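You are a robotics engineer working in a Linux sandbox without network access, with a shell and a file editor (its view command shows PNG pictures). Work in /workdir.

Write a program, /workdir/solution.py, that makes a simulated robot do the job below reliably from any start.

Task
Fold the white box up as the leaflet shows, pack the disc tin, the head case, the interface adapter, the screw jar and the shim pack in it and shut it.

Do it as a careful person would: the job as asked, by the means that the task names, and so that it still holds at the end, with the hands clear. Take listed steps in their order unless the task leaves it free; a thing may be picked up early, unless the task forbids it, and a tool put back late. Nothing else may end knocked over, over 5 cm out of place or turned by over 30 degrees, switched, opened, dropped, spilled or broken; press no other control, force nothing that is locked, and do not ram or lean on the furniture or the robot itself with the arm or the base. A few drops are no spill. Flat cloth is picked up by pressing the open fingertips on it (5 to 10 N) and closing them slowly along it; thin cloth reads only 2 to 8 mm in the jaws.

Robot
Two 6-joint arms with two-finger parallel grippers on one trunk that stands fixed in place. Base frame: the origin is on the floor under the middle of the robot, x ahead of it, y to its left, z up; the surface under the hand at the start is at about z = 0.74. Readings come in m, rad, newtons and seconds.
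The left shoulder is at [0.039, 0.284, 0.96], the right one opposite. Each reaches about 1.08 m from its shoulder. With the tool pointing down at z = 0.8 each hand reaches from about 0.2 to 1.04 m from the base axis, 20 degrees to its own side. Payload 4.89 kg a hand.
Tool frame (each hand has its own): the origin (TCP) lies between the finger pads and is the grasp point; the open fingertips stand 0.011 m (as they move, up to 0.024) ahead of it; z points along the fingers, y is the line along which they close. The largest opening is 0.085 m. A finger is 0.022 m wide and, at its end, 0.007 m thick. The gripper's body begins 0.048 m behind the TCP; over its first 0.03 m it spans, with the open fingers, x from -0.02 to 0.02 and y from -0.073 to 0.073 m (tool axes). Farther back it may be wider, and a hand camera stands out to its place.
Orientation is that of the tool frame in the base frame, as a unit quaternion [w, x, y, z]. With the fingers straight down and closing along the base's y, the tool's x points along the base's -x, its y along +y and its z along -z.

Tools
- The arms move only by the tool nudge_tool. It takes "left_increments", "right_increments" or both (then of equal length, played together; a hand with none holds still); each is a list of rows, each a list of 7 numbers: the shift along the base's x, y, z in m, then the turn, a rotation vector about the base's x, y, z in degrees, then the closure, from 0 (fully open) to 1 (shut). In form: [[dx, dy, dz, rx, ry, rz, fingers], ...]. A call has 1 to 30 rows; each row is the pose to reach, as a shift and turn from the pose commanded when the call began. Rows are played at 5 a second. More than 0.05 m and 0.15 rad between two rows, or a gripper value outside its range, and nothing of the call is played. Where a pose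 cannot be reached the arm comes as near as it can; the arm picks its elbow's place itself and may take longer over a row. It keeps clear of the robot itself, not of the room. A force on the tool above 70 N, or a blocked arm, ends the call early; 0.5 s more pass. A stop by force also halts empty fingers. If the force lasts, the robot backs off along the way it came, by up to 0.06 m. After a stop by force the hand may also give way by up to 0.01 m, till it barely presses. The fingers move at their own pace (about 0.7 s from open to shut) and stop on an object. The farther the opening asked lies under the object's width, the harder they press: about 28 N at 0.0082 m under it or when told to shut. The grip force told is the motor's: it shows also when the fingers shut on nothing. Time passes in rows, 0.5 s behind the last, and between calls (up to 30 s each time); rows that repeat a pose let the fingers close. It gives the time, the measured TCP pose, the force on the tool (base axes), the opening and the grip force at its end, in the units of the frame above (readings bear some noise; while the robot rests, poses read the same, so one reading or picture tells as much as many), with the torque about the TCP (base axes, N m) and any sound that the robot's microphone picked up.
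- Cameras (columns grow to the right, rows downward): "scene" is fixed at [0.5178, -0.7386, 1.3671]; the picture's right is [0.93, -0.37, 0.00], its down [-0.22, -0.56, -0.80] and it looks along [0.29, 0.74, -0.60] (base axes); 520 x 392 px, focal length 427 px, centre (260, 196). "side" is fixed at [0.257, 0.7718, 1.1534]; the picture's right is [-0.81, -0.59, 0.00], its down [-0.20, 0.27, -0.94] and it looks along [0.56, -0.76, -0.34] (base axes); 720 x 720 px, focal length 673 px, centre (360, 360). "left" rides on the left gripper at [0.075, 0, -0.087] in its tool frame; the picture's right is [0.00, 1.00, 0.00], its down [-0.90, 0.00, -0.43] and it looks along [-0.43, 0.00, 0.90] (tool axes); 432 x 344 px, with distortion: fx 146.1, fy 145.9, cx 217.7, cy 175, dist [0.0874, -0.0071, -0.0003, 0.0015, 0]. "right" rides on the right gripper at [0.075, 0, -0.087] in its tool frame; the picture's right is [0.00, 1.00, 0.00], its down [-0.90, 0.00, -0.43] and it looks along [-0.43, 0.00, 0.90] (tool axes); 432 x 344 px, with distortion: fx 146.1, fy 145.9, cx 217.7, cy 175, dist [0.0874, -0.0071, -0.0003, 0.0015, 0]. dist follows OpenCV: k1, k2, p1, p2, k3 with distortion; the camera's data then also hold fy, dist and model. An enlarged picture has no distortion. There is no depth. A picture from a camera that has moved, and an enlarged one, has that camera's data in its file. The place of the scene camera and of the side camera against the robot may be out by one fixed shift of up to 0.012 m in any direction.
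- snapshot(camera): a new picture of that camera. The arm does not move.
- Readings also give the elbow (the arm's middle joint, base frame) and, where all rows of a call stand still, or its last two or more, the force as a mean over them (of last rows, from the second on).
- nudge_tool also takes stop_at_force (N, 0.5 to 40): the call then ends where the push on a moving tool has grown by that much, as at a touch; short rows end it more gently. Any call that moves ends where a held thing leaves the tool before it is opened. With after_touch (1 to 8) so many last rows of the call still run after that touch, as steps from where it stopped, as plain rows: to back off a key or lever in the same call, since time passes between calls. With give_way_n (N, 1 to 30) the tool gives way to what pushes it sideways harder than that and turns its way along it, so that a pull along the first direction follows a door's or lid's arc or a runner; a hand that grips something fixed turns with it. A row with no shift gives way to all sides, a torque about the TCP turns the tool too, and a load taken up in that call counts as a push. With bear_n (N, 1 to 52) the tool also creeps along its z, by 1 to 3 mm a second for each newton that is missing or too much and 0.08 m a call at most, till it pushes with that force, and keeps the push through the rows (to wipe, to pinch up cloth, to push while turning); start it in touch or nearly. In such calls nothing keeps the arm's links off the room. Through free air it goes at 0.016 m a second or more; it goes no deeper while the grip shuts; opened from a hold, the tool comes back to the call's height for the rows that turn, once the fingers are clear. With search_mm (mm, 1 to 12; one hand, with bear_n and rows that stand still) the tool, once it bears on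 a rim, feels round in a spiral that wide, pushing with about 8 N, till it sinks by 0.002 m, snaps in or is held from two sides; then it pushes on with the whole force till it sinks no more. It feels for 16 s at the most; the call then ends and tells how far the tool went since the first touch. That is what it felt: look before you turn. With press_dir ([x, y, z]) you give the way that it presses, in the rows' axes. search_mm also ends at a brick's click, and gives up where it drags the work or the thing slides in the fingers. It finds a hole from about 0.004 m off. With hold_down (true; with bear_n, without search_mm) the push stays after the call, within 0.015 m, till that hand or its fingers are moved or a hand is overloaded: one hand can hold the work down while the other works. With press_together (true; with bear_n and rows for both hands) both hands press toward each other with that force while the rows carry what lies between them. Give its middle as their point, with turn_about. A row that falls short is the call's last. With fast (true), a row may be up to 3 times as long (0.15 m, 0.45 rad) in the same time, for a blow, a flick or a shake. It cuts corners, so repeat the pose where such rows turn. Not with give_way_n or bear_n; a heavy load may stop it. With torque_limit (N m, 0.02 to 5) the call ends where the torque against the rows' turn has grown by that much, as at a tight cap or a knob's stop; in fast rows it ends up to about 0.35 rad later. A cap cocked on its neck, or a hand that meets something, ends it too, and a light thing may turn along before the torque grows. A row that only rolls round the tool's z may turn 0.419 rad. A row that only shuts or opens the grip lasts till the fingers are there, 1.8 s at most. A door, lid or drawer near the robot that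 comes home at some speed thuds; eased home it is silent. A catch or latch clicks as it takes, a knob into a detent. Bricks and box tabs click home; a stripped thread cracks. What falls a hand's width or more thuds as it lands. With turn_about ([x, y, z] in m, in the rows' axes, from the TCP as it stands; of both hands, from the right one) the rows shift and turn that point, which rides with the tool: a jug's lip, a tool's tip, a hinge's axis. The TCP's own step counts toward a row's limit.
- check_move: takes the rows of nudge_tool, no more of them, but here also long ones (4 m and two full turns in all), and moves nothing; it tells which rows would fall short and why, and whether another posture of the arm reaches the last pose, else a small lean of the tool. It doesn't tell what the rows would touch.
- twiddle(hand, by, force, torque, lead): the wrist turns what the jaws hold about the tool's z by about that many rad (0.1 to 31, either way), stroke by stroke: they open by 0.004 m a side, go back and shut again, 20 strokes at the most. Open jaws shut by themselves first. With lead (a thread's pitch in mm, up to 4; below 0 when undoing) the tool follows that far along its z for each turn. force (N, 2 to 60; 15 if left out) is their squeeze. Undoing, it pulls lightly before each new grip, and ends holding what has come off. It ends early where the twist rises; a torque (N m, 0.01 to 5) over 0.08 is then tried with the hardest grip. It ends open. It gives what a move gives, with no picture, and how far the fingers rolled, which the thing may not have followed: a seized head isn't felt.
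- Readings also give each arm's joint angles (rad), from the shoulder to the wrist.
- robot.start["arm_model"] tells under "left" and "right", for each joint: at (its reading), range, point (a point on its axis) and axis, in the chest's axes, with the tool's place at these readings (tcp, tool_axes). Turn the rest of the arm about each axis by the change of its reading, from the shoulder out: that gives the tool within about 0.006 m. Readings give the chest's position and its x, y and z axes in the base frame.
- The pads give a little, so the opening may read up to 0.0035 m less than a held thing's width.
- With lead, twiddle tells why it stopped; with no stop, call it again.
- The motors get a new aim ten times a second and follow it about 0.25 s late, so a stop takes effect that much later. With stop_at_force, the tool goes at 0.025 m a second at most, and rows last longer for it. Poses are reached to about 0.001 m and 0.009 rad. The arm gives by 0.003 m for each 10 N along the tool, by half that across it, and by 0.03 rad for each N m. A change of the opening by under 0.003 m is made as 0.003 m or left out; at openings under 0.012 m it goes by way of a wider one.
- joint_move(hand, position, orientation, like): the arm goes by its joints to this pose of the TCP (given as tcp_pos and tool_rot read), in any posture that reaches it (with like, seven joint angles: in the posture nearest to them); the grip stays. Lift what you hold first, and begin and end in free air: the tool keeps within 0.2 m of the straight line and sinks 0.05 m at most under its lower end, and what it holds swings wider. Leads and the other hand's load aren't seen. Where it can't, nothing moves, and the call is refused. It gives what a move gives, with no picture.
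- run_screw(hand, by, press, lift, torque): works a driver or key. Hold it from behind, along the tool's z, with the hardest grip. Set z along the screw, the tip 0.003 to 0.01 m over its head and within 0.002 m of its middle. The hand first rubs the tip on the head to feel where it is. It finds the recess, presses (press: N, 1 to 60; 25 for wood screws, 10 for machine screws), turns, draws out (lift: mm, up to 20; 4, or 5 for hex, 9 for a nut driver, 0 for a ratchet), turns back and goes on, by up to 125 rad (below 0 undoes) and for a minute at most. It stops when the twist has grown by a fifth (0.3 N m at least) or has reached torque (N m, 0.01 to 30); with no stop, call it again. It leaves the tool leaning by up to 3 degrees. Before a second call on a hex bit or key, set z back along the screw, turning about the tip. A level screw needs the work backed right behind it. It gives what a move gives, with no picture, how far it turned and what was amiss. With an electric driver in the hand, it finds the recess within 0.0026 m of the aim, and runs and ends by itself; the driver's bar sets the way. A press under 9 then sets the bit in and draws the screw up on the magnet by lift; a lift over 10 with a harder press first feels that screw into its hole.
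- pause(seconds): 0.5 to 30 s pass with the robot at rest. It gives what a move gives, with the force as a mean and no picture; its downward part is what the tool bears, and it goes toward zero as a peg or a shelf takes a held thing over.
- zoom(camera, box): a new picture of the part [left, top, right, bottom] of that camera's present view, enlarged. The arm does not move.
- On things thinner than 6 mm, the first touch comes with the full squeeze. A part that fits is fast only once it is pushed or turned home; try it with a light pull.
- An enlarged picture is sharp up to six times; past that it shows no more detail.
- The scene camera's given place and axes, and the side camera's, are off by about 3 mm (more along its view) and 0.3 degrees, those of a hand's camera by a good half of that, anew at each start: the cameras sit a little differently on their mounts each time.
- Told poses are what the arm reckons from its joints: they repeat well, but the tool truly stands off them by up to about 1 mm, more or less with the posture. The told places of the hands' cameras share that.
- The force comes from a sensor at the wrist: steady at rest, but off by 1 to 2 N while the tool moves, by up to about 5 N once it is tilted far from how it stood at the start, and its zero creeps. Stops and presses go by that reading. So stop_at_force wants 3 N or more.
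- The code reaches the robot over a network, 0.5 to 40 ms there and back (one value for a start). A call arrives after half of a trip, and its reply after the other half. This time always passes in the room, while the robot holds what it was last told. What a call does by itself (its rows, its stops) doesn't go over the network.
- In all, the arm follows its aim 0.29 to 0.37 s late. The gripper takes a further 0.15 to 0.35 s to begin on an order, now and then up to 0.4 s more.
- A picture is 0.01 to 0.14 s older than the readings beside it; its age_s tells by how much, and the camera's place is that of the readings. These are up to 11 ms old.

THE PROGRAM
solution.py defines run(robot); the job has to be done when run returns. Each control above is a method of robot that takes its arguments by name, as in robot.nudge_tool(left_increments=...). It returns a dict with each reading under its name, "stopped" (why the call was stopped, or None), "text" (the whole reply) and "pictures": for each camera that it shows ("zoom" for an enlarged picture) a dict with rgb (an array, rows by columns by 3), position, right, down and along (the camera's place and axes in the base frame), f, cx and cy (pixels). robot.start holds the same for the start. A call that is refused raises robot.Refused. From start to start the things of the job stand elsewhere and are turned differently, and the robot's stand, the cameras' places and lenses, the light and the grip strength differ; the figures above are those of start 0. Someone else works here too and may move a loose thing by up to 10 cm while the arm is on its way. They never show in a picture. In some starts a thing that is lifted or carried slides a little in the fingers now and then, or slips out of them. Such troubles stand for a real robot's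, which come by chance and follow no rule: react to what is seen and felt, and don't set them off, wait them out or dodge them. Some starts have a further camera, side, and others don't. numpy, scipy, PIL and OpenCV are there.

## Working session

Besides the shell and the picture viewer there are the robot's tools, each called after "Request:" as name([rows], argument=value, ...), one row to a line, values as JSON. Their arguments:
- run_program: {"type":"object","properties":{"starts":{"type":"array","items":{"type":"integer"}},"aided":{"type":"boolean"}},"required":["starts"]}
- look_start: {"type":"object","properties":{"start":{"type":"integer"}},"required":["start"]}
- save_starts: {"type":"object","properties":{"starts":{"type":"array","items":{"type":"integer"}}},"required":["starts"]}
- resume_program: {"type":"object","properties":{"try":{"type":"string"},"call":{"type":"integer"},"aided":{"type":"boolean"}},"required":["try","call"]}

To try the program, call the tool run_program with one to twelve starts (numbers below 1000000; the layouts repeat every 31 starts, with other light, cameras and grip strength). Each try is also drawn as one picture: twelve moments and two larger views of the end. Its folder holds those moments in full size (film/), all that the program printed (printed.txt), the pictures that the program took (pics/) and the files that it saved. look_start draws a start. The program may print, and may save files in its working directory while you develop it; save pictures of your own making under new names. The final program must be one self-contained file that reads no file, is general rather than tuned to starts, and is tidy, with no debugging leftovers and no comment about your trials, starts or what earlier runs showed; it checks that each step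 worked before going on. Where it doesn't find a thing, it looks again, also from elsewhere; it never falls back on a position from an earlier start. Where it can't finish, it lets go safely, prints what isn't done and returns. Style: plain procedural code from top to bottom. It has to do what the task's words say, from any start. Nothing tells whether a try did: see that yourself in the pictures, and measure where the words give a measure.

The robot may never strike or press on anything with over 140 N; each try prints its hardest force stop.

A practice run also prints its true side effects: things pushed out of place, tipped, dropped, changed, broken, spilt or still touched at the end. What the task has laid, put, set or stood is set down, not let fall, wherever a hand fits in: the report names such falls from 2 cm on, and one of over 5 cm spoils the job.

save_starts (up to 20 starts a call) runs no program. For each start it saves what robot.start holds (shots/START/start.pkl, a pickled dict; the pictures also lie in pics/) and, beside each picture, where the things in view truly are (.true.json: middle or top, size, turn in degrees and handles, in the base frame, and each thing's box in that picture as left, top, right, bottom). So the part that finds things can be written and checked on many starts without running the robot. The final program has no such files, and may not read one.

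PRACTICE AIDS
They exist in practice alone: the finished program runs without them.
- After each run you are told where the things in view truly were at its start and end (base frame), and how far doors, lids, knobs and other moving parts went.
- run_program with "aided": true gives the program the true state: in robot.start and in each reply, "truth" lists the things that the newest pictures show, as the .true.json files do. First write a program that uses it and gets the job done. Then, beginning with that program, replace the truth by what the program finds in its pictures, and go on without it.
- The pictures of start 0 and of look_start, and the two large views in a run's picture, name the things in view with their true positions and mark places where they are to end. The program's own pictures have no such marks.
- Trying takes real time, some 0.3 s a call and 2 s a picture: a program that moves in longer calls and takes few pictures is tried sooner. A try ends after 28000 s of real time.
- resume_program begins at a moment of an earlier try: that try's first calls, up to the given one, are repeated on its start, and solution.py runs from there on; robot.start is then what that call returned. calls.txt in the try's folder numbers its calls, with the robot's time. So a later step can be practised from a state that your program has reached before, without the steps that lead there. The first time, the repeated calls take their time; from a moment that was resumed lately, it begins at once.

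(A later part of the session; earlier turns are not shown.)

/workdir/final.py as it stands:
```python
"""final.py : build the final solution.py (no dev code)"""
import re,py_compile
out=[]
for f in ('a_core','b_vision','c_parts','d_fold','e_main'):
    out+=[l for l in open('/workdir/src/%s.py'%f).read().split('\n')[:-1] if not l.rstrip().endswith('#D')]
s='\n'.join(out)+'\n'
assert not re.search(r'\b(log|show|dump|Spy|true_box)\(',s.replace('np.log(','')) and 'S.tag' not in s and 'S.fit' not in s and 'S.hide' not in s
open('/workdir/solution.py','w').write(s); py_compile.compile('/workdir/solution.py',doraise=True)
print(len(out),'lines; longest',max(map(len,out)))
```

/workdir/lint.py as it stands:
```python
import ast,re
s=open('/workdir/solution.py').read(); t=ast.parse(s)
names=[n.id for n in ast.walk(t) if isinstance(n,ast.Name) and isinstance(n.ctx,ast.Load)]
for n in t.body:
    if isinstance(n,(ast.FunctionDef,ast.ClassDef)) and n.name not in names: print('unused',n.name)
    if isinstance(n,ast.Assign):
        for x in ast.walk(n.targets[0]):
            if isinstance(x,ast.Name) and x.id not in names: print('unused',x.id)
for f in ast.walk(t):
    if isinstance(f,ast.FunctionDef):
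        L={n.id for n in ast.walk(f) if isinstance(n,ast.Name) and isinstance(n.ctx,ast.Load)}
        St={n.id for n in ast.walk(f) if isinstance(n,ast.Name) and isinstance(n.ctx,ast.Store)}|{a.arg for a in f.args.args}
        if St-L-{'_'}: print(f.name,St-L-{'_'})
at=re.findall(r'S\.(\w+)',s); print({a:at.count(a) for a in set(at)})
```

```bash
cd /workdir && sed -n 1000,1573p solution.py
```

```text
def look_into_box():
    park(B)
    return require(relocate(F, -25, OPEN_RIM, 50), 'the box was lost from sight')


def hold(hand, P, R=None):
    """Press the box's floor on the bench with shut fingers, and keep pressing."""
    R = HOLD_POSE[hand] if R is None else R
    play({hand: [at(P + z * UP, R, lower_tip(R), SHUT) for z in (70, 22)]})
    play({hand: [at(P + UP, R, lower_tip(R))]}, step=6)
    play({hand: [jaws(None)] * 4}, bear_n=25, hold_down=True, press_dir=[0, 0, -1])
    require(force(hand)[2] > 12, 'the box could not be held down')


def front(degrees):
    return rise(-Y, degrees)


def back(degrees):
    return rise(Y, degrees)


def on_lid(wall, lid, along, inward=0, x=0):
    """A point of the lid, with the back wall and the lid raised to these angles from the bench."""
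    return np.array([x, 76.5, 1.5]) + 48 * back(wall) + along * back(lid) + inward * back(lid + 90)


def pushing(P, R, direction):
    """The waypoint at which shut fingertips, pushing in a direction, touch a panel at P."""
    P = P - direction * (max(TIP_CORNERS @ R.T @ direction) - 24 * R[:, 2] @ direction)
    P[2] = max(P[2], 5 + 24 * R[2, 2] - min(TIP_CORNERS @ R[2]))
    return at(P, R, width=SHUT)


def finger_at(P, R, width, which):
    """The waypoint that puts the inner edge of one fingertip (-1 or 1 along the tool's y) on P."""
    return at(P, R, (0, which * width / 2, tip_length(width)), width)


# ---------------------------------------------------------------- leaflet step 2: the side walls

def side_arc(outward, R, angles):
    """Shut fingertips that swing a side wall through some angles."""
    points = []
    for angle in angles:
        n = rise(outward, angle + 90)
        stand_off = 1.5 + max(TIP_CORNERS @ R.T @ n) - R @ upper_tip(R) @ n
        points.append(at(86.5 * outward + [0, 30, 1.5] + 36 * rise(outward, angle) - stand_off * n, R, upper_tip(R)))
    return points


def crease_side(outward, R, start):
    """Fold a side wall far over and keep it there, so that it springs back to about upright."""
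    play({B: side_arc(outward, R, np.linspace(start, 152, int((152 - start) / 8) + 2))}, step=10)
    wait(CREEP_S)
    play({B: side_arc(outward, R, np.linspace(146, 60, 7)) + [at(130 * outward + [0, 30, 100], R, upper_tip(R))]})


def fold_far_side():
    """Tip the blank up by its overhang, so that a finger gets under the far side."""
    R, tipper = slant(55, 53), HOLD_POSE[F]
    play({F: flight(F, *at([-105, 0, 90], tipper, lower_tip(tipper), SHUT)),
          B: flight(B, *at([138, 30, 110], R, upper_tip(R), SHUT))})
    play({F: [at([-105, 0, 12], tipper, lower_tip(tipper))], B: [at([138, 30, 60], R, upper_tip(R))]})
    play({F: [at([-105, 0, -12], tipper, lower_tip(tipper))]}, step=5)
    play({B: [at([136, 30, 25], R, upper_tip(R)), at([118, 30, 20], R, upper_tip(R))]}, step=15)
    play({F: [at([-105, 0, 20], tipper, lower_tip(tipper))]}, step=8)
    hold(F, np.array([10, -40, 3]))
    set_box(*(S.box + [-3.5, 0, 0.7]))
    crease_side(X, R, 35)


def fold_near_side():
    R = slant(140, 48, -1)
    play({B: flight(B, *at([-145, 30, 70], R, upper_tip(R), SHUT)) + [at([-145, 30, -16], R, upper_tip(R))]})
    crease_side(-X, R, -22)


def side_stands(views, sx):
    return shows_brown(views, (94 * sx, 45, 48), (94 * sx, 70, 48), 10)


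def fold_sides():
    for _ in range(3):
        prepare()
        if calibrate():
            fold_far_side()
            views = relocate(B, 170, LID_EDGES)
            if views and side_stands(views, 1):
                break
    else:
        raise Failed('the far side wall did not fold up')
    for _ in range(2):
        fold_near_side()
        if side_stands(look_at_lid(), -1):
            return
    raise Failed('the near side wall did not fold up')


# ---------------------------------------------------------------- leaflet step 3: the ears

def fold_ear(hand, sx, over, seconds):
    """Push the ear at the hand's end of a side wall round, low down, where the wall does not give way."""
    start, up_wall, inward = slant(hand * (90 - 45 * sx), 35, sx), rise(sx * X, 82), rise(sx * X, 172)

    def way(angle, lift=0):
        a = np.radians(angle)
        along, n = hand * Y * np.cos(a) + inward * np.sin(a), inward * np.cos(a) - hand * Y * np.sin(a)
        P = np.array([sx * 86.5, hand * 73.2, 1.5 + lift]) + 10 * up_wall + 40 * along - 1.5 * n
        return pushing(P, blend(start, DOWN, np.clip((angle - 20) / 70, 0, 1)), n)

    play({hand: flight(hand, *way(-35, 75), height=100) + [way(-35)]})
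    play({hand: [way(angle) for angle in np.r_[-20:50:10, 52:over:12, over]]}, step=12)
    wait(seconds)
    play({hand: [way(angle) for angle in (125, 100, 75, 55)] + [way(55, 70)]}, step=30)


def fold_ears(hand, over, seconds):
    left = [-hand, hand]
    for _ in range(2):
        for sx in left:
            fold_ear(hand, sx, over, seconds)
        views = look_at_lid() if hand == B else look_at_front()
        left = [sx for sx in left if not shows_brown(views, (52 * sx, 73 * hand, 46), (76 * sx, 73 * hand, 46), 11)]
        if not left:
            return
    raise Failed('an ear did not fold in')


def hold_with_back_hand():
    P = np.array([20, 48, 3])
    play({B: flight(B, *at(P + 100 * UP, HOLD_POSE[B], width=SHUT), height=130)})
    hold(B, P)


def change_holder():
    """Let B hold the box, to free F for the front."""
    hold_with_back_hand()
    play({F: [shifted(F, 80 * UP)]})
    look_at_front()


# ---------------------------------------------------------------- leaflet steps 4 and 5: the double front wall

def strip_way(wall, curl, reach=26, out=0, width=None):
    """The jaws on the inner wall, from the overhanging side, with the front wall raised and the rest curled over."""
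    along, n = front(wall + curl), front(wall + curl + 90)
    crease = np.array([-65 - out, -76.7, 1.5]) + 48 * front(wall) + 6.8 * front(wall + curl - min(13, curl / 6))
    R = orient(X - 0.36 * along - 0.47 * max(0, 1 - (wall + curl) / 56) * n, -along)
    return at(crease + reach * along, R, width=width)


def strip_path(*corners, width=None):
    """Waypoints through corners of (wall, curl) or (wall, curl, reach)."""
    return [strip_way(*point, width=width) for a, b in zip(corners, corners[1:])
            for point in np.linspace(a, b, int(max(abs(np.subtract(b, a))) / 7.5) + 2)[1:]]


def grip_strip():
    play({F: [jaws(SHUT)] * 4})
    require(0.8 < opening(F) < 8, 'the front wall could not be gripped')


def crease_front_wall():
    """Take the front strip where it overhangs, raise the wall and curl the inner wall over it.

    Either of the two creases at the wall's top may take the whole bend, so the jaws cover the inner one at first.
    """
    p, R, width = strip_way(0, 0, out=40, width=27)
    play({F: [at([-100, -160, 200], DOWN, width=width), (p + 70 * UP, R, None), (p, R, None), strip_way(0, 0)]})
    play({F: strip_path((0, 0), (50, 0))
          + strip_path((50, 0, 26), (92, 0, 26), (70, 0, 26), (56, 0, COVER), width=13)}, step=12)
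    grip_strip()
    play({F: strip_path((56, 0, COVER), (62, 68, COVER), (60, 50, COVER))}, step=12)
    play({F: [jaws(13)] * 2 + strip_path((60, 50, COVER), (60, 50, 26))}, step=12)
    grip_strip()
    play({F: strip_path((60, 50), (45, 78), (20, 112), (8, 140))}, step=12)
    wait(5)
    play({F: strip_path((8, 140), (30, 88)) + [jaws(30)] * 3 + [strip_way(30, 88, out=55)]}, step=20)


def close_front_wall():
    """Raise the front wall with one finger and roll the inner wall down behind it with the other.

    A front wall that is pushed past upright wedges between the side walls, so it is kept a little short of that.
    Where the inner wall lands on an ear, the fingers back off and roll it again.
    """
    def way(y, z, tilt, width):
        return finger_at([0, y, z], turn(X, tilt) @ DOWN, width, -1)

    def vee(curl, short):
        inner = (np.array([0, -76.7, 49.5]) + 6.8 * front(90 + min(curl, 90))
                 + np.interp(curl, [100, 125, 140], [23, 28, 38]) * front(90 + curl)
                 + np.interp(curl, [64, 90, 120, 135], [-1.5, 2.5, 2.5, 0]) * front(180 + curl))
        outer = np.array([0, -76.7 - np.interp(curl, [118, 135], [short, 0]),
                          np.interp(curl, [64, 90, 120, 140], [34, 31, 28, 19])])
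        span = inner - outer
        return way(*outer[1:], np.degrees(np.arctan2(span[2], span[1])), np.linalg.norm(span))

    def raising(wall):
        _, y, z = np.array([0, -76.7, 1.5]) + 33 * front(wall) - 0.5 * front(wall + 90)
        return way(y, z, np.interp(wall, [54, 87], [40, 52]), OPEN)

    play({F: [shifted(F, 80 * UP, OPEN), way(-150, 60, 40, OPEN), way(-135, 14, 40, OPEN)]})
    play({F: [raising(wall) for wall in (30, 42, 54, 64, 72, 80, 84)]
          + [way(-80.5, 34, 52, width) for width in range(80, 54, -5)]}, step=8)
    for short in (3.5, 5, 2, 3.5, 6.5, 2):
        play({F: [way(-79 - short, 34, 52, width) for width in (50, 45)] + [vee(60, short)]}, step=8)
        curl = 60
        while curl < 118 and force(F)[2] < 16:
            play({F: [vee(curl + more, short) for more in (7, 14, 20)]}, step=6)
            curl += 20
        if force(F)[2] < 16:
            break
        play({F: [vee(angle, short + 2) for angle in range(curl - 10, 59, -10)]}, step=8)
    else:
        raise Failed('the inner wall jammed')
    for curls in ((124, 129), (133, 137, 140)):
        play({F: [vee(curl, short) for curl in curls]}, step=6)
    play({F: [way(-78.5, z, 0, 33) for z in (15, 10, 5.5)]}, step=6)
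    play({B: [shifted(B, 30 * Y + 90 * UP)]})
    for widths in ((29, 26), (22, 19), (16, 13), (10, 6)):
        play({F: [way(min(-78.5, -73.3 - width / 2), np.interp(width, [10, 28], [8.5, 5.5]), 0, width)
                  for width in widths]}, step=6)
    play({F: [jaws(SHUT)] * 3})


def pinch_front_wall():
    """Keep pinching while the creases give way. If the grip is too weak, hold the box and pull as well."""
    for _ in range(5):
        if opening(F) > 11:
            wait(2)
    if opening(F) > 11:
        hold_with_back_hand()
        for _ in range(4):
            if opening(F) > 11:
                play({F: [shifted(F, -2 * Y)] * 8})
        play({B: [shifted(B, 30 * Y + 90 * UP)]})
    pinched = 6 < opening(F) < 21
    play({F: [jaws(34 if pinched else OPEN)] * 3 + [shifted(F, 22 * Y + 10 * UP, OPEN)] * 3
          + [shifted(F, 22 * Y + 90 * UP), shifted(F, 130 * UP - 100 * Y)]})
    require(pinched, 'the inner wall did not roll over')


def lock_tabs():
    """Squeeze the foot of the double wall between both hands till its two tabs click into their slots."""
    inner, outer = lean(90, 15), lean(-90, 35)

    def both(x, y_inner, y_outer, lift=0):
        return {B: [at([x, y_inner, 11 + lift], inner, upper_tip(inner), SHUT)],
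                F: [at([x, y_outer, 15 + lift], outer, upper_tip(outer), SHUT)]}

    for x in (0, 30, -30):
        if S.clicks >= 2:
            break
        look_at_lid()
        play({hand: flight(hand, *points[0], height=130) for hand, points in both(x, -20, -100, 70).items()})
        play(both(x, -20, -92))
        play(both(x, -54, -81), step=10)
        idle = force(B)[1] - force(F)[1]
        for step in range(8):
            play(both(x, -60 - 3 * step, min(-79 + 1.3 * step, -73)), step=2)
            if force(B)[1] - force(F)[1] - idle > (40 if S.clicks >= 2 else 66):
                break
        play(both(x, -50, -92))
        play(both(x, -40, -120, 90))
    require(S.clicks, 'the tabs did not click into their slots')


def press_tabs_home():
    look_at_lid()
    play({F: flight(F, *at([0, -73.3, 62], DOWN, width=SHUT), height=130)})
    play({F: [at([0, -73.3, 52], DOWN)]}, step=3)
    play({F: [jaws(None)] * 12}, bear_n=20, press_dir=[0, 0, -1])
    height = pose(F)[0][2] - TIP[2]
    play({F: [shifted(F, 40 * UP)]})
    require(45 < height < 54, 'the front wall does not stand as it should')


# ---------------------------------------------------------------- leaflet steps 6 and 7: back wall, lid, flap, wings

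LID_REST = 51, 100  # angles from the bench to which the creased back wall and lid spring back


def lid_way(lid, out=0):
    """Shut fingertips under the lid when it is raised to an angle; they come from its overhanging wing."""
    R = lean(np.interp(lid, [30, 100], [112, 90]), np.interp(lid, [55, 100, 170], [60, 58, 25]))
    P = on_lid(min(lid - np.clip(lid / 3, 0, 8), 90), lid, np.interp(lid, [0, 40, 120], [108, 100, 125]),
               -np.interp(lid, [0, 30, 100], [29, 14, 10]), np.interp(lid, [85, 115], [-100, 0]))
    return at(P + out * np.array([-0.8, 0.6, 0]), R, width=SHUT)


def get_under_lid():
    p, R, _ = lid_way(-2, 42)
    play({B: [(p + 140 * UP, R, SHUT), (p, R, None), lid_way(-1)]})


def hold_over_front_wall():
    P = np.array([0, -14, 3])
    play({F: flight(F, *at(P + 90 * UP, OVER_FRONT_WALL, width=SHUT), height=130)})
    hold(F, P, OVER_FRONT_WALL)


def leave_over_front_wall():
    p, R = pose(F)
    play({F: [(p - 100 * R[:, 2], None, None), at([0, -190, 130], OVER_FRONT_WALL)]})


def tuck_flap(lid_pose):
    """B lowers the lid; F turns the flap in so that it passes behind the front wall. Returns whether it did."""
    R = lean(-90, 50)

    def finger(y, z=70):
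        return at([0, y, z], R, upper_tip(R), SHUT)

    play({F: [finger(-130, 100), finger(-85)]})
    play({B: [lid_pose(lid) for lid in (154, 158, 161)]}, step=12)
    play({F: [finger(-63.5)]}, step=6)
    blocked = play({B: [lid_pose(166.5)]}, step=5, stop_at_force=15)
    play({F: [finger(-90, 75), finger(-160, 130)]})
    return not blocked


def raise_back_wall():
    get_under_lid()
    play({B: [lid_way(lid) for lid in range(4, 89, 4)]}, step=20)
    play({B: [lid_way(lid) for lid in range(80, 19, -10)] + [lid_way(20, 60)]}, step=30)


def crease_flap():
    """Take the flap from above, bend it up, and press it flat on the lid with the bench behind it."""
    def way(lid, flap, out=0, width=None):
        return at(on_lid(lid, lid, 143.1) + (22 + out) * back(lid + flap), orient(-back(lid + flap), -X), width=width)

    def press(flap, width, lift=0):
        P = on_lid(0, 0, 143.1) + np.interp(flap, [108, 150], [24, 31]) * back(flap) - 1.5 * back(flap + 90)
        P[2] = max(P[2], 6.5)
        tilt = min(18, np.degrees(np.arcsin((P[2] - 6.5) / 70)))
        return finger_at(P + lift * UP, turn(X, tilt) @ DOWN, width, 1)

    play({B: [shifted(B, 80 * (Y + UP), OPEN), way(32, 0, 60), way(32, 0)]})
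    play({B: [way(32, 0, width=SHUT)] * 3})
    require(0.8 < opening(B) < 8, 'the flap could not be gripped')
    play({B: [way(np.interp(flap, [0, 90], [32, 0.3]), flap) for flap in np.linspace(0, 108, 19)]}, step=15)
    play({B: [press(108, width) for width in range(10, 65, 6)]})
    play({B: [press(flap, 64) for flap in range(112, 167, 6)]})
    wait(CREEP_S)
    play({B: [press(flap, 64) for flap in range(156, 99, -14)] + [press(100, 64, 110)]})
    require(shows_brown(view_from_above(B, 200, [0]), (-30, 292, 0), (30, 292, 0), 2), 'the flap did not stay bent')


def crease_lid():
    """Swing the lid down on the box once, so that back wall and lid stay up afterwards."""
    get_under_lid()
    play({B: [lid_way(lid) for lid in (*range(4, 123, 4), 122)]}, step=20)
    leave_over_front_wall()
    play({B: [lid_way(lid) for lid in range(126, 155, 4)]}, step=20)
    if tuck_flap(lambda lid: lid_way(lid + 2)):
        play({B: [lid_way(lid) for lid in range(170, 179, 2)]}, step=20)
    wait(CREEP_S)
    clear = lid_way(100)[0] + S.axes @ [0, 120, -20]
    play({B: [lid_way(lid) for lid in range(164, 99, -8)] + [(clear, None, None)]}, step=20)
    views = view_from_above(B, 200, [0])
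    require(shows_brown(views, (-30, 150, 0), (30, 150, 0), 2), 'the lid did not stay up')


def crease_wing(sx):
    """Take a wing loosely from above and turn it in."""
    def way(angle, width=None, lift=0):
        along = sx * X * np.cos(np.radians(angle)) + back(LID_REST[1] + 90) * np.sin(np.radians(angle))
        P = on_lid(*LID_REST, 98 + lift, 0, sx * 82.2) + 31 * along
        return at(P, orient(-back(LID_REST[1]), -sx * along), width=width)

    play({B: flight(B, *way(0, 60, 80), height=270) + [way(0)]})
    play({B: [way(0, width=SHUT)] * 3})
    require(0.8 < opening(B) < 8, 'a wing could not be gripped')
    play({B: [way(0, 8.5)] * 3 + [way(angle) for angle in np.linspace(0, 84, 11)]})
    wait(3)
    play({B: [way(angle) for angle in np.linspace(84, 48, 5)] + [way(48, 21)] * 2 + [way(48, None, 80)]})


def fold_box():
    fold_sides()
    fold_ears(B, 168, 5)
    change_holder()
    fold_ears(F, 152, 3)
    S.clicks = 0
    crease_front_wall()
    close_front_wall()
    pinch_front_wall()
    lock_tabs()
    press_tabs_home()
    hold_over_front_wall()
    raise_back_wall()
    crease_flap()
    crease_lid()
    look_into_box()
    hold_over_front_wall()
    for sx in (-1, 1):
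        crease_wing(sx)
    park(B)
    leave_over_front_wall()
    S.folded = True


# ---------------------------------------------------------------- packing

def put_in_box(thing, grasp):
    """Bring a held part low over the bench and the box's wall to its place. Returns whether it was set down there."""
    (x, y), tilt = thing.place, grasp.tilt
    inward = [(x, min(y, 0), 67, tilt), (x, y, 56, tilt)]
    if grasp.floor:
        route = [(x, y, LOW + grasp.floor, tilt)]
    elif grasp.hand == F:
        x0 = np.clip((pose(F)[0] - S.origin) @ S.axes[:, 0], 60, 180)
        route = [(x0, -190, LOW, tilt), (x + 40, -130, 67, tilt)] + inward
    else:
        route = [(197, 260, LOW, tilt), (197, 40, LOW, 10), (160, -20, 70, 12), (90, -20, 70, min(tilt, 20))] + inward
    arrived = carry(thing, grasp, [(*spot(*P[:3]), P[3]) for P in route], S.box[2] + 270)
    placed = set_down(thing, grasp) and arrived
    play({grasp.hand: [shifted(grasp.hand, 50 * UP - max(0, y + 40) * Y)]})
    return placed


def pick_in_box(thing):
    """Take up a part that fell into the box. Returns the grasp, or None if the jaws cannot get at it."""
    grasp = plan_grasp(thing, to_pack=True)
    if grasp is None:
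        return None
    p, R = grasp_pose(thing, grasp, *S.parts[thing.name][:2], grasp.floor)
    play({F: flight(F, p - 120 * R[:, 2], R, grasp.wide)})
    return grasp if take(thing, grasp) else None


def pack(thing):
    """Put a part in the box and see that it lies there."""
    for _ in range(6):
        inside = in_box(thing)
        grasp = pick_in_box(thing) if inside else pick(thing, to_pack=True)
        if grasp is None and not inside:
            set_aside(thing)
            continue
        finished = grasp is None or put_in_box(thing, grasp)
        S.parts[thing.name] = find_in_box(thing, look_into_box())
        if S.parts[thing.name] is None and not search_part(thing):
            print(f'The {thing.name} shows neither in the box nor on the bench; it may not be packed.')
            return
        if finished and in_box(thing):
            return
    require(in_box(thing), f'the {thing.name} could not be packed')


# ---------------------------------------------------------------- leaflet step 8: shutting

def lid_lag():
    """How far the lid's upper edge shows behind the place where it should rest."""
    park(B)
    play({F: flight(F, *at((-10, -25, 320), DOWN, LENS))})
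    top = on_lid(*LID_REST, 144.5)
    cells = grid(0, 50, -65, 50, 1, 0)
    views = require(look(F, [spot(25, *top[1:])], 70), 'the lid is out of sight')
    pale = is_grey(sample(views[0], S.origin + (top + cells) @ S.axes.T)).mean(0) > 0.5
    return cells[0, pale, 1].max(initial=-65)


def tuck_wings(lag):
    """Pinch both wings in by their edges and lower the lid till they are caught inside the side walls."""
    def way(hand, lid, x, inward, lift=0):
        early = np.interp(lid, [100, 130], [1, 0])
        R = turn(Y, hand * (15 - 6 * early)) @ turn(X, 25 if hand == F else -10) @ DOWN
        P = on_lid(LID_REST[0] + 0.72 * (lid - 100), lid, 90, inward + 3 * hand * early, hand * x)
        return at(P + 0.68 * lag * early * Y + lift * UP, R, upper_tip(R), SHUT)

    def both(*steps, step=45):
        play({hand: [way(hand, *point) for point in steps] for hand in (F, B)}, step)

    play({F: flight(F, *at([-150, -60, 200], lean(-135, 20), width=SHUT)),
          B: flight(B, *at([150, 70, 220], DOWN, width=SHUT), height=250)})
    both((100, 130, 23, 60), (100, 130, 23), (100, 116, 23))
    both((100, 110, 24), (100, 104, 27), (100, 98, 30), (100, 92, 32), (100, 86, 32), (100, 81.5, 32), step=6)
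    both(*[(lid, 81.5, np.interp(lid, [100, 150], [32, 28])) for lid in (106, 112, 118, 124, 130)], step=12)
    both((130, 95, 30), (130, 105, 30, 70), step=12)


def press_lid():
    """Push the lid shut from behind, low down, with F's open jaws as a stop outside the front wall."""
    stop, tips = lean(-90, 32), (-11, 0, tip_length(68))

    def way(wall, lid, along=38):
        return pushing(on_lid(wall, lid, along, -1.5), lean(90, np.interp(lid, [124, 180], [40, 22])), back(lid + 90))

    def on_top(lid):
        return at(on_lid(90, lid, 125, -3), lean(90, 22))

    p, R, _ = way(65, 124)
    play({F: flight(F, *at([0, -110, 130], stop, width=68)) + [at([0, -96, 25], stop, tips)],
          B: flight(B, p + [0, 40, 40], R, SHUT) + [(p + [0, 15, 10], R, None)]})
    play({F: [at([0, -78.5, 25], stop, tips)]}, step=8)
    for angles in ((65, 124), (68, 126), (71, 128), (75, 132), (80, 137), (84, 143), (87, 149), (90, 156)):
        play({B: [way(*angles)]}, step=5)
    play({B: [shifted(B, 25 * UP), on_top(146)], F: [shifted(F, 50 * UP - 30 * Y), shifted(F, 80 * UP - 60 * Y, SHUT)]})
    if tuck_flap(lambda lid: on_top(lid - 1)):
        play({B: [on_top(lid) for lid in range(168, 181, 3)]}, step=8, stop_at_force=20)
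        play({B: [jaws(None)] * 6}, bear_n=8, press_dir=[0, 0, -1])
    play({B: [shifted(B, 100 * UP)]})


def is_shut():
    """Whether the lid lies within the box's rim: the side walls' cut edges show beside it and the bench behind it."""
    park(F)
    views = relocate(B, 0, SHUT_RIM, 50)
    return (views and shows_brown(views, (10, 85, 49.5), (60, 85, 49.5), 1)
            and all(shows_brown(views, (85.5 * sx, -62, 49.5), (85.5 * sx, -30, 49.5), 3.5) for sx in (-1, 1)))


def slide_onto_bench():
    """Push the shut box from its overhanging side till all of it stands on the bench."""
    R = lean(180, 30)
    tips = (-11, 0, tip_length(OPEN))
    play({B: flight(B, *at([-110, 0, 25], R, tips, OPEN))})
    goal = at([-32, 0, 20], R, tips)
    for limit in (12, 16, 20):
        if not play({B: [goal]}, step=6, stop_at_force=limit):
            break
    set_box(*spot(max(0, 56 - np.linalg.norm(goal[0] - pose(B)[0])), 0, 0)[:2], S.box[2])
    play({B: [shifted(B, -20 * X), shifted(B, 120 * UP - 40 * X)]})


def shut_box():
    for _ in range(6):
        if lid_lag() > -25:
            look_into_box()
            tuck_wings(lid_lag())
        else:
            press_lid()
            if is_shut():
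                break
    else:
        raise Failed('the lid did not shut')
    slide_onto_bench()
    require(is_shut(), 'the lid did not stay shut')


# ---------------------------------------------------------------- the job

def withdraw():
    """Open the jaws and take both hands away."""
    try:
        play({hand: [jaws(max(opening(hand) + 12, 20))] * 2 + [shifted(hand, 60 * UP)] for hand in (F, B)}, step=20)
        park(F, B)
    except S.robot.Refused as trouble:
        print(f'The hands could not be taken away: {trouble}.')


def run(robot):
    S.robot, S.reply, S.mirror, S.clicks, S.folded = robot, robot.start, np.ones(3), 0, False
    S.width = {name: OPEN for name in ('left', 'right')}
    S.mount = {name: np.zeros(6) for name in S.width}
    S.bench_colour = {name: np.zeros(2) for name in S.width}
    S.parts = {}
    set_box(0, 0, 0)
    todo = ['fold the box'] + [f'pack the {thing.name}' for thing in PARTS] + ['shut the box']
    try:
        fold_box()
        todo.pop(0)
        for thing in PARTS:
            pack(thing)
            todo.pop(0)
        shut_box()
    except (Failed, robot.Refused) as trouble:
        print(f'Stopped: {trouble}. Not done: {", ".join(todo)}.')
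    finally:
        withdraw()
```

```bash
cd /workdir && grep -n -B3 -A4 "found = fit_box" src/*.py
```

```text
src/d_fold.py-21-        park(-hand)
src/d_fold.py-22-        for roll in (80, -80, 0):
src/d_fold.py-23-            views += view_from_above(hand, y, roll=roll)
src/d_fold.py:24:    found = fit_box(views, FRONT_EDGES + SIDE_EDGES + LID_EDGES, calibrate=True)
src/d_fold.py-25-    show('calibrated %s %s %s %.2f'%(S.box,S.mount['left'],S.mount['right'],np.median(abs(S.fit[0]))))  #D
src/d_fold.py-26-    return found
src/d_fold.py-27-
src/d_fold.py-28-
```

```bash
cd /workdir && sed -i '24,26d' src/d_fold.py && sed -i '23a\    return fit_box(views, FRONT_EDGES + SIDE_EDGES + LID_EDGES, calibrate=True)' src/d_fold.py && python3 final.py && python3 lint.py; diff solution.py solution_062.py; python3 -m py_compile solution.py && echo ok
```

```text
1572 lines; longest 120
unused run
{'width': 5, 'origin': 8, 'from_leaflet': 2, 'axes': 14, 'bench': 5, 'from_work': 3, 'mount': 7, 'robot': 6, 'bench_colour': 4, 'box': 17, 'edge': 8, 'folded': 5, 'parts': 21, 'clicks': 6, 'mirror': 13, 'reply': 9}
977c977,978
<     return fit_box(views, FRONT_EDGES + SIDE_EDGES + LID_EDGES, calibrate=True)
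---
>     found = fit_box(views, FRONT_EDGES + SIDE_EDGES + LID_EDGES, calibrate=True)
>     return found
ok
```

Request:
run_program(starts=[9321,9322,9324,9325,9327,9328,9329,9326,9301,9303,9305,9307])

```text
start 9321: the program ran to its end; ended at 798 s after 473 calls; force stops 0; side effects: none; picture: runs/063_start9321/film.png
truly, at the start (base frame, m): white box middle [0.82, -0.089, 0.741], turned 19.0 degrees; disc tin middle [0.817, 0.282, 0.748], turned 72.0 degrees; white box inside top [0.819, -0.087, 0.743], turned 19.0 degrees; head case middle [0.691, 0.325, 0.749], turned 49.0 degrees; interface adapter middle [0.682, -0.409, 0.748], turned 148.0 degrees; screw jar middle [0.971, -0.251, 0.75], turned 139.0 degrees; shim pack middle [0.768, -0.347, 0.748], turned 20.0 degrees; white box left front ear middle [0.748, -0.222, 0.741], turned to -0.0 degrees (shut 90.0, open 0.0); white box left side middle [0.715, -0.125, 0.741], turned to 0.0 degrees (shut 90.0, open 0.0); white box left lid wing middle [0.66, 0.067, 0.741], turned to 0.0 degrees (shut 90.0, open 0.0); white box left back ear middle [0.683, -0.03, 0.741], turned to 0.0 degrees (shut 90.0, open 0.0); white box lid flap middle [0.727, 0.183, 0.741], turned to 0.0 degrees (shut 90.0, open 0.0); white box lid middle [0.756, 0.097, 0.741], turned to 0.0 degrees (shut 90.0, open 0.0); white box front wall middle [0.852, -0.184, 0.741], turned to -0.0 degrees (shut 90.0, open 0.0); white box wall top middle [0.861, -0.21, 0.741], turned to -0.0 degrees (shut 90.0, open 0.0); white box inner wall middle [0.87, -0.236, 0.741], turned to 0.0 degrees (shut 90.0, open 0.0)
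truly, at the end (base frame, m): white box middle [0.702, -0.005, 0.741], turned -2.0 degrees; disc tin middle [0.668, -0.03, 0.751], turned 177.0 degrees; white box inside top [0.702, -0.003, 0.743], turned -2.0 degrees; head case middle [0.74, -0.04, 0.752], turned 178.0 degrees; interface adapter middle [0.752, 0.012, 0.751], turned -92.0 degrees; screw jar middle [0.658, 0.022, 0.753], turned -153.0 degrees; shim pack middle [0.705, 0.019, 0.751], turned 88.0 degrees; white box left front ear middle [0.642, -0.077, 0.766], turned to 89.6 degrees (shut 90.0, open 0.0); white box wall top middle [0.7, -0.079, 0.79], turned to 90.0 degrees (shut 90.0, open 0.0); white box left back ear middle [0.644, 0.068, 0.766], turned to 95.0 degrees (shut 90.0, open 0.0); white box front wall middle [0.699, -0.082, 0.766], turned to 89.4 degrees (shut 90.0, open 0.0); white box inner wall middle [0.7, -0.075, 0.766], turned to 89.1 degrees (shut 90.0, open 0.0); white box back wall middle [0.704, 0.071, 0.766], turned to 90.6 degrees (shut 90.0, open 0.0); white box lid flap middle [0.7, -0.069, 0.765], turned to 96.9 degrees (shut 90.0, open 0.0); white box right front ear middle [0.757, -0.08, 0.766], turned to 89.6 degrees (shut 90.0, open 0.0)
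truly, parts that move: white box left front ear turns from 90 (shut) to 0 (open) degrees: -0 at the start, -5.5 to 147.2 on the way, 89.6 at the end; white box left side turns from 90 (shut) to 0 (open) degrees: 0 at the start, 0 to 137.2 on the way, 89.8 at the end; white box left lid wing turns from 90 (shut) to 0 (open) degrees: 0 at the start, -7.4 to 93.8 on the way, 87.8 at the end; white box left back ear turns from 90 (shut) to 0 (open) degrees: 0 at the start, -5.5 to 162.8 on the way, 95 at the end; white box lid flap turns from 90 (shut) to 0 (open) degrees: 0 at the start, 0 to 163.8 on the way, 96.9 at the end; white box lid turns from 90 (shut) to 0 (open) degrees: 0 at the start, -1.4 to 91.6 on the way, 91.6 at the end; white box front wall turns from 90 (shut) to 0 (open) degrees: -0 at the start, -0 to 89.9 on the way, 89.4 at the end; white box wall top turns from 90 (shut) to 0 (open) degrees: -0 at the start, -0.1 to 122.6 on the way, 90 at the end

start 9322: the program ran to its end; ended at 790 s after 460 calls; force stops 0; side effects: none; picture: runs/063_start9322/film.png
truly, at the start (base frame, m): white box middle [0.743, -0.041, 0.741], turned 3.0 degrees; disc tin middle [0.711, 0.343, 0.748], turned 29.0 degrees; white box inside top [0.743, -0.039, 0.743], turned 3.0 degrees; head case middle [0.926, 0.204, 0.749], turned 161.0 degrees; interface adapter middle [0.689, -0.318, 0.748], turned -31.0 degrees; screw jar middle [0.634, -0.255, 0.75], turned -111.0 degrees; shim pack middle [0.851, -0.356, 0.748], turned -35.0 degrees; white box left lid wing middle [0.631, 0.152, 0.741], turned to 0.0 degrees (shut 90.0, open 0.0); white box lid flap middle [0.726, 0.246, 0.741], turned to 0.0 degrees (shut 90.0, open 0.0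); white box lid middle [0.731, 0.155, 0.741], turned to 0.0 degrees (shut 90.0, open 0.0); white box left back ear middle [0.626, 0.052, 0.741], turned to 0.0 degrees (shut 90.0, open 0.0); white box left front ear middle [0.638, -0.15, 0.741], turned to -0.0 degrees (shut 90.0, open 0.0); white box back wall middle [0.737, 0.059, 0.741], turned to -0.0 degrees (shut 90.0, open 0.0); white box inner wall middle [0.752, -0.196, 0.741], turned to 0.0 degrees (shut 90.0, open 0.0); white box right lid wing middle [0.831, 0.164, 0.741], turned to 0.0 degrees (shut 90.0, open 0.0); white box wall top middle [0.75, -0.169, 0.741], turned to -0.0 degrees (shut 90.0, open 0.0)
truly, at the end (base frame, m): white box middle [0.693, -0.005, 0.741], turned 0.0 degrees; disc tin middle [0.659, -0.03, 0.751], turned 129.0 degrees; white box inside top [0.693, -0.004, 0.743], turned 0.0 degrees; head case middle [0.733, -0.038, 0.752], turned 179.0 degrees; interface adapter middle [0.742, 0.02, 0.751], turned 89.0 degrees; screw jar middle [0.647, 0.02, 0.753], turned -41.0 degrees; shim pack middle [0.694, 0.017, 0.751], turned 90.0 degrees; white box left front ear middle [0.636, -0.079, 0.766], turned to 89.6 degrees (shut 90.0, open 0.0); white box wall top middle [0.693, -0.079, 0.789], turned to 91.1 degrees (shut 90.0, open 0.0); white box left back ear middle [0.633, 0.065, 0.766], turned to 96.4 degrees (shut 90.0, open 0.0); white box front wall middle [0.693, -0.082, 0.766], turned to 89.4 degrees (shut 90.0, open 0.0); white box inner wall middle [0.693, -0.075, 0.766], turned to 88.0 degrees (shut 90.0, open 0.0); white box back wall middle [0.693, 0.071, 0.766], turned to 90.7 degrees (shut 90.0, open 0.0); white box lid flap middle [0.693, -0.069, 0.765], turned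 to 96.3 degrees (shut 90.0, open 0.0); white box right front ear middle [0.751, -0.079, 0.766], turned to 89.6 degrees (shut 90.0, open 0.0)
truly, parts that move: white box left lid wing turns from 90 (shut) to 0 (open) degrees: 0 at the start, -7.8 to 94 on the way, 87.8 at the end; white box lid flap turns from 90 (shut) to 0 (open) degrees: 0 at the start, 0 to 162.8 on the way, 96.3 at the end; white box lid turns from 90 (shut) to 0 (open) degrees: 0 at the start, -1.3 to 91.2 on the way, 91.2 at the end; white box left back ear turns from 90 (shut) to 0 (open) degrees: 0 at the start, -4.5 to 164.9 on the way, 96.4 at the end; white box left front ear turns from 90 (shut) to 0 (open) degrees: -0 at the start, -4.5 to 147.5 on the way, 89.6 at the end; white box back wall turns from 90 (shut) to 0 (open) degrees: -0 at the start, -0.7 to 90.7 on the way, 90.7 at the end; white box inner wall turns from 90 (shut) to 0 (open) degrees: 0 at the start, 0 to 108.6 on the way, 88 at the end; white box right lid wing turns from 90 (shut) to 0 (open) degrees: 0 at the start, -1.3 to 91.6 on the way, 87.7 at the end

start 9324: the program ran to its end; ended at 780 s after 460 calls; force stops 0; side effects: none; picture: runs/063_start9324/film.png
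truly, at the start (base frame, m): white box middle [0.775, -0.029, 0.741], turned -30.0 degrees; disc tin middle [0.917, 0.335, 0.748], turned 20.0 degrees; white box inside top [0.776, -0.028, 0.743], turned -30.0 degrees; head case middle [0.782, 0.332, 0.749], turned -139.0 degrees; interface adapter middle [0.968, -0.374, 0.748], turned -120.0 degrees; screw jar middle [0.71, -0.417, 0.75], turned 123.0 degrees; shim pack middle [1.024, -0.173, 0.748], turned 96.0 degrees; white box left back ear middle [0.729, 0.113, 0.741], turned to 0.0 degrees (shut 90.0, open 0.0); white box left lid wing middle [0.787, 0.194, 0.741], turned to 0.0 degrees (shut 90.0, open 0.0); white box left side middle [0.679, 0.026, 0.741], turned to 0.0 degrees (shut 90.0, open 0.0); white box back wall middle [0.825, 0.058, 0.741], turned to -0.0 degrees (shut 90.0, open 0.0); white box lid middle [0.873, 0.141, 0.741], turned to 0.0 degrees (shut 90.0, open 0.0); white box left front ear middle [0.628, -0.063, 0.741], turned to -0.0 degrees (shut 90.0, open 0.0); white box inner wall middle [0.698, -0.164, 0.741], turned to 0.0 degrees (shut 90.0, open 0.0); white box wall top middle [0.711, -0.14, 0.741], turned to -0.0 degrees (shut 90.0, open 0.0); white box lid flap middle [0.918, 0.22, 0.741], turned to 0.0 degrees (shut 90.0, open 0.0)
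truly, at the end (base frame, m): white box middle [0.702, -0.012, 0.741], turned -4.0 degrees; disc tin middle [0.666, -0.035, 0.751], turned 112.0 degrees; white box inside top [0.702, -0.01, 0.743], turned -4.0 degrees; head case middle [0.739, -0.049, 0.752], turned -5.0 degrees; interface adapter middle [0.751, 0.006, 0.751], turned -94.0 degrees; screw jar middle [0.657, 0.018, 0.753], turned -152.0 degrees; shim pack middle [0.705, 0.014, 0.751], turned 87.0 degrees; white box wall top middle [0.697, -0.085, 0.789], turned to 93.1 degrees (shut 90.0, open 0.0); white box left front ear middle [0.64, -0.081, 0.766], turned to 89.6 degrees (shut 90.0, open 0.0); white box front wall middle [0.697, -0.088, 0.766], turned to 89.4 degrees (shut 90.0, open 0.0); white box inner wall middle [0.697, -0.081, 0.765], turned to 86.1 degrees (shut 90.0, open 0.0); white box left back ear middle [0.647, 0.062, 0.766], turned to 96.1 degrees (shut 90.0, open 0.0); white box lid flap middle [0.698, -0.075, 0.763], turned to 96.3 degrees (shut 90.0, open 0.0); white box right front ear middle [0.754, -0.089, 0.766], turned to 89.6 degrees (shut 90.0, open 0.0); white box back wall middle [0.707, 0.064, 0.766], turned to 90.7 degrees (shut 90.0, open 0.0)
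truly, parts that move: white box left back ear turns from 90 (shut) to 0 (open) degrees: 0 at the start, -5.8 to 164.4 on the way, 96.1 at the end; white box left lid wing turns from 90 (shut) to 0 (open) degrees: 0 at the start, -7.9 to 93 on the way, 87.8 at the end; white box left side turns from 90 (shut) to 0 (open) degrees: 0 at the start, -0.1 to 137.3 on the way, 89.9 at the end; white box back wall turns from 90 (shut) to 0 (open) degrees: -0 at the start, -0.7 to 90.7 on the way, 90.7 at the end; white box lid turns from 90 (shut) to 0 (open) degrees: 0 at the start, -1.5 to 92 on the way, 92 at the end; white box left front ear turns from 90 (shut) to 0 (open) degrees: -0 at the start, -5.9 to 147.1 on the way, 89.6 at the end; white box inner wall turns from 90 (shut) to 0 (open) degrees: 0 at the start, 0 to 108.8 on the way, 86.1 at the end; white box wall top turns from 90 (shut) to 0 (open) degrees: -0 at the start, -0 to 126.4 on the way, 93.1 at the end

start 9325: the program ran to its end; ended at 785 s after 454 calls; force stops 0; side effects: none; picture: runs/063_start9325/film.png
truly, at the start (base frame, m): white box middle [0.828, -0.057, 0.741], turned 2.0 degrees; disc tin middle [0.662, 0.329, 0.748], turned -172.0 degrees; white box inside top [0.828, -0.056, 0.743], turned 2.0 degrees; head case middle [0.833, 0.341, 0.749], turned 29.0 degrees; interface adapter middle [0.648, -0.156, 0.748], turned -59.0 degrees; screw jar middle [0.874, -0.284, 0.75], turned -5.0 degrees; shim pack middle [0.931, -0.345, 0.748], turned -115.0 degrees; white box left lid wing middle [0.72, 0.138, 0.741], turned to 0.0 degrees (shut 90.0, open 0.0); white box lid flap middle [0.817, 0.23, 0.741], turned to 0.0 degrees (shut 90.0, open 0.0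); white box lid middle [0.82, 0.139, 0.741], turned to 0.0 degrees (shut 90.0, open 0.0); white box left back ear middle [0.714, 0.038, 0.741], turned to 0.0 degrees (shut 90.0, open 0.0); white box back wall middle [0.824, 0.043, 0.741], turned to -0.0 degrees (shut 90.0, open 0.0); white box right lid wing middle [0.921, 0.146, 0.741], turned to 0.0 degrees (shut 90.0, open 0.0); white box left side middle [0.718, -0.062, 0.741], turned to 0.0 degrees (shut 90.0, open 0.0)
truly, at the end (base frame, m): white box middle [0.701, -0.005, 0.741], turned 0.0 degrees; disc tin middle [0.665, -0.028, 0.751], turned -72.0 degrees; white box inside top [0.701, -0.003, 0.743], turned 0.0 degrees; head case middle [0.739, -0.036, 0.752], turned 179.0 degrees; interface adapter middle [0.749, 0.023, 0.751], turned 90.0 degrees; screw jar middle [0.654, 0.023, 0.753], turned 68.0 degrees; shim pack middle [0.703, 0.02, 0.751], turned -90.0 degrees; white box left front ear middle [0.643, -0.078, 0.766], turned to 89.6 degrees (shut 90.0, open 0.0); white box wall top middle [0.7, -0.078, 0.79], turned to 90.0 degrees (shut 90.0, open 0.0); white box left back ear middle [0.641, 0.066, 0.766], turned to 96.0 degrees (shut 90.0, open 0.0); white box front wall middle [0.7, -0.082, 0.766], turned to 89.4 degrees (shut 90.0, open 0.0); white box inner wall middle [0.7, -0.075, 0.766], turned to 89.1 degrees (shut 90.0, open 0.0); white box back wall middle [0.701, 0.071, 0.766], turned to 90.7 degrees (shut 90.0, open 0.0); white box lid flap middle [0.7, -0.068, 0.763], turned to 97.5 degrees (shut 90.0, open 0.0); white box right front ear middle [0.758, -0.079, 0.766], turned to 89.6 degrees (shut 90.0, open 0.0)
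truly, parts that move: white box left lid wing turns from 90 (shut) to 0 (open) degrees: 0 at the start, -7.7 to 94.7 on the way, 87.8 at the end; white box lid flap turns from 90 (shut) to 0 (open) degrees: 0 at the start, -0.1 to 164.6 on the way, 97.5 at the end; white box lid turns from 90 (shut) to 0 (open) degrees: 0 at the start, -1.5 to 92.1 on the way, 92.1 at the end; white box left back ear turns from 90 (shut) to 0 (open) degrees: 0 at the start, -6.3 to 164.3 on the way, 96 at the end; white box back wall turns from 90 (shut) to 0 (open) degrees: -0 at the start, -1 to 90.7 on the way, 90.7 at the end; white box right lid wing turns from 90 (shut) to 0 (open) degrees: 0 at the start, -1.3 to 92.6 on the way, 87.8 at the end; white box left side turns from 90 (shut) to 0 (open) degrees: 0 at the start, 0 to 137.6 on the way, 89.8 at the end; white box left front ear turns from 90 (shut) to 0 (open) degrees: -0 at the start, -6.3 to 148.3 on the way, 89.6 at the end

start 9327: the program ran to its end; ended at 786 s after 483 calls; force stops 0; side effects: none; picture: runs/063_start9327/film.png
truly, at the start (base frame, m): white box middle [0.727, 0.172, 0.741], turned -152.0 degrees; disc tin middle [0.85, 0.417, 0.748], turned 40.0 degrees; white box inside top [0.727, 0.171, 0.743], turned -152.0 degrees; head case middle [1.059, 0.333, 0.749], turned 168.0 degrees; interface adapter middle [0.734, -0.263, 0.748], turned 131.0 degrees; screw jar middle [0.651, -0.06, 0.75], turned -19.0 degrees; shim pack middle [0.65, -0.185, 0.748], turned -69.0 degrees; white box inner wall middle [0.655, 0.31, 0.741], turned to 0.0 degrees (shut 90.0, open 0.0); white box right lid wing middle [0.73, -0.051, 0.741], turned to 0.0 degrees (shut 90.0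, open 0.0); white box wall top middle [0.667, 0.286, 0.741], turned to -0.0 degrees (shut 90.0, open 0.0); white box right front ear middle [0.581, 0.212, 0.741], turned to -0.0 degrees (shut 90.0, open 0.0); white box front wall middle [0.68, 0.262, 0.741], turned to -0.0 degrees (shut 90.0, open 0.0); white box right back ear middle [0.675, 0.032, 0.741], turned to 0.0 degrees (shut 90.0, open 0.0); white box left front ear middle [0.777, 0.314, 0.741], turned to -0.0 degrees (shut 90.0, open 0.0); white box right side middle [0.628, 0.121, 0.741], turned to 0.0 degrees (shut 90.0, open 0.0); white box lid flap middle [0.86, -0.082, 0.741], turned to 0.0 degrees (shut 90.0, open 0.0)
truly, at the end (base frame, m): white box middle [0.697, -0.001, 0.741], turned -178.0 degrees; disc tin middle [0.662, 0.023, 0.751], turned -48.0 degrees; white box inside top [0.697, -0.003, 0.743], turned -178.0 degrees; head case middle [0.736, 0.032, 0.752], turned -177.0 degrees; interface adapter middle [0.747, -0.021, 0.751], turned 92.0 degrees; screw jar middle [0.653, -0.029, 0.753], turned -144.0 degrees; shim pack middle [0.7, -0.025, 0.751], turned 92.0 degrees; white box right back ear middle [0.639, -0.074, 0.766], turned to 96.3 degrees (shut 90.0, open 0.0); white box right front ear middle [0.637, 0.07, 0.766], turned to 89.6 degrees (shut 90.0, open 0.0); white box wall top middle [0.694, 0.072, 0.79], turned to 90.2 degrees (shut 90.0, open 0.0); white box front wall middle [0.694, 0.075, 0.766], turned to 89.4 degrees (shut 90.0, open 0.0); white box back wall middle [0.699, -0.078, 0.766], turned to 90.7 degrees (shut 90.0, open 0.0); white box inner wall middle [0.694, 0.068, 0.766], turned to 89.0 degrees (shut 90.0, open 0.0); white box lid flap middle [0.694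, 0.062, 0.764], turned to 96.5 degrees (shut 90.0, open 0.0); white box left front ear middle [0.751, 0.074, 0.766], turned to 89.6 degrees (shut 90.0, open 0.0)
truly, parts that move: white box inner wall turns from 90 (shut) to 0 (open) degrees: 0 at the start, 0 to 109.5 on the way, 89 at the end; white box right lid wing turns from 90 (shut) to 0 (open) degrees: 0 at the start, -7.5 to 95.1 on the way, 87.8 at the end; white box wall top turns from 90 (shut) to 0 (open) degrees: -0 at the start, -0 to 123.8 on the way, 90.2 at the end; white box right front ear turns from 90 (shut) to 0 (open) degrees: -0 at the start, -4.8 to 145.8 on the way, 89.6 at the end; white box front wall turns from 90 (shut) to 0 (open) degrees: -0 at the start, -0 to 90 on the way, 89.4 at the end; white box right back ear turns from 90 (shut) to 0 (open) degrees: 0 at the start, -4.8 to 164.8 on the way, 96.3 at the end; white box left front ear turns from 90 (shut) to 0 (open) degrees: -0 at the start, -5.6 to 148.4 on the way, 89.6 at the end; white box right side turns from 90 (shut) to 0 (open) degrees: 0 at the start, 0 to 136.9 on the way, 89.7 at the end

start 9328: the program ran to its end; ended at 809 s after 484 calls; force stops 0; side effects: none; picture: runs/063_start9328/film.png
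truly, at the start (base frame, m): white box middle [0.809, 0.114, 0.741], turned 18.0 degrees; disc tin middle [0.617, 0.139, 0.748], turned 33.0 degrees; white box inside top [0.809, 0.115, 0.743], turned 18.0 degrees; head case middle [0.645, 0.468, 0.749], turned 106.0 degrees; interface adapter middle [0.791, -0.125, 0.748], turned 3.0 degrees; screw jar middle [0.777, -0.24, 0.75], turned 125.0 degrees; shim pack middle [0.626, -0.285, 0.748], turned 72.0 degrees; white box left lid wing middle [0.653, 0.273, 0.741], turned to 0.0 degrees (shut 90.0, open 0.0); white box lid middle [0.749, 0.3, 0.741], turned to 0.0 degrees (shut 90.0, open 0.0); white box lid flap middle [0.721, 0.387, 0.741], turned to 0.0 degrees (shut 90.0, open 0.0); white box left back ear middle [0.673, 0.175, 0.741], turned to 0.0 degrees (shut 90.0, open 0.0); white box back wall middle [0.778, 0.21, 0.741], turned to -0.0 degrees (shut 90.0, open 0.0); white box right lid wing middle [0.844, 0.334, 0.741], turned to 0.0 degrees (shut 90.0, open 0.0); white box right back ear middle [0.884, 0.243, 0.741], turned to 0.0 degrees (shut 90.0, open 0.0); white box left side middle [0.704, 0.08, 0.741], turned to 0.0 degrees (shut 90.0, open 0.0); white box left front ear middle [0.736, -0.018, 0.741], turned to -0.0 degrees (shut 90.0, open 0.0)
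truly, at the end (base frame, m): white box middle [0.699, -0.009, 0.741], turned -1.0 degrees; disc tin middle [0.665, -0.031, 0.751], turned 151.0 degrees; white box inside top [0.699, -0.007, 0.743], turned -1.0 degrees; head case middle [0.737, -0.042, 0.752], turned 178.0 degrees; interface adapter middle [0.749, 0.017, 0.751], turned 89.0 degrees; screw jar middle [0.655, 0.019, 0.753], turned -161.0 degrees; shim pack middle [0.702, 0.016, 0.751], turned 89.0 degrees; white box left front ear middle [0.64, -0.081, 0.765], turned to 89.6 degrees (shut 90.0, open 0.0); white box wall top middle [0.698, -0.082, 0.79], turned to 90.2 degrees (shut 90.0, open 0.0); white box front wall middle [0.698, -0.086, 0.766], turned to 89.4 degrees (shut 90.0, open 0.0); white box left back ear middle [0.641, 0.063, 0.765], turned to 96.1 degrees (shut 90.0, open 0.0); white box inner wall middle [0.698, -0.079, 0.766], turned to 88.9 degrees (shut 90.0, open 0.0); white box lid flap middle [0.698, -0.073, 0.765], turned to 96.4 degrees (shut 90.0, open 0.0); white box back wall middle [0.701, 0.067, 0.766], turned to 90.7 degrees (shut 90.0, open 0.0); white box right front ear middle [0.755, -0.083, 0.766], turned to 89.6 degrees (shut 90.0, open 0.0)
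truly, parts that move: white box left lid wing turns from 90 (shut) to 0 (open) degrees: 0 at the start, -7.3 to 92.8 on the way, 87.8 at the end; white box lid turns from 90 (shut) to 0 (open) degrees: 0 at the start, -1.3 to 91.4 on the way, 91.4 at the end; white box lid flap turns from 90 (shut) to 0 (open) degrees: 0 at the start, 0 to 162.8 on the way, 96.4 at the end; white box left back ear turns from 90 (shut) to 0 (open) degrees: 0 at the start, -4.7 to 164.3 on the way, 96.1 at the end; white box back wall turns from 90 (shut) to 0 (open) degrees: -0 at the start, -0.9 to 90.7 on the way, 90.7 at the end; white box right lid wing turns from 90 (shut) to 0 (open) degrees: 0 at the start, -1.3 to 92.5 on the way, 87.8 at the end; white box right back ear turns from 90 (shut) to 0 (open) degrees: 0 at the start, -3.7 to 164.6 on the way, 96.2 at the end; white box left side turns from 90 (shut) to 0 (open) degrees: 0 at the start, 0 to 136.8 on the way, 90.2 at the end

start 9329: the program ran to its end; ended at 757 s after 446 calls; force stops 0; side effects: none; picture: runs/063_start9329/film.png
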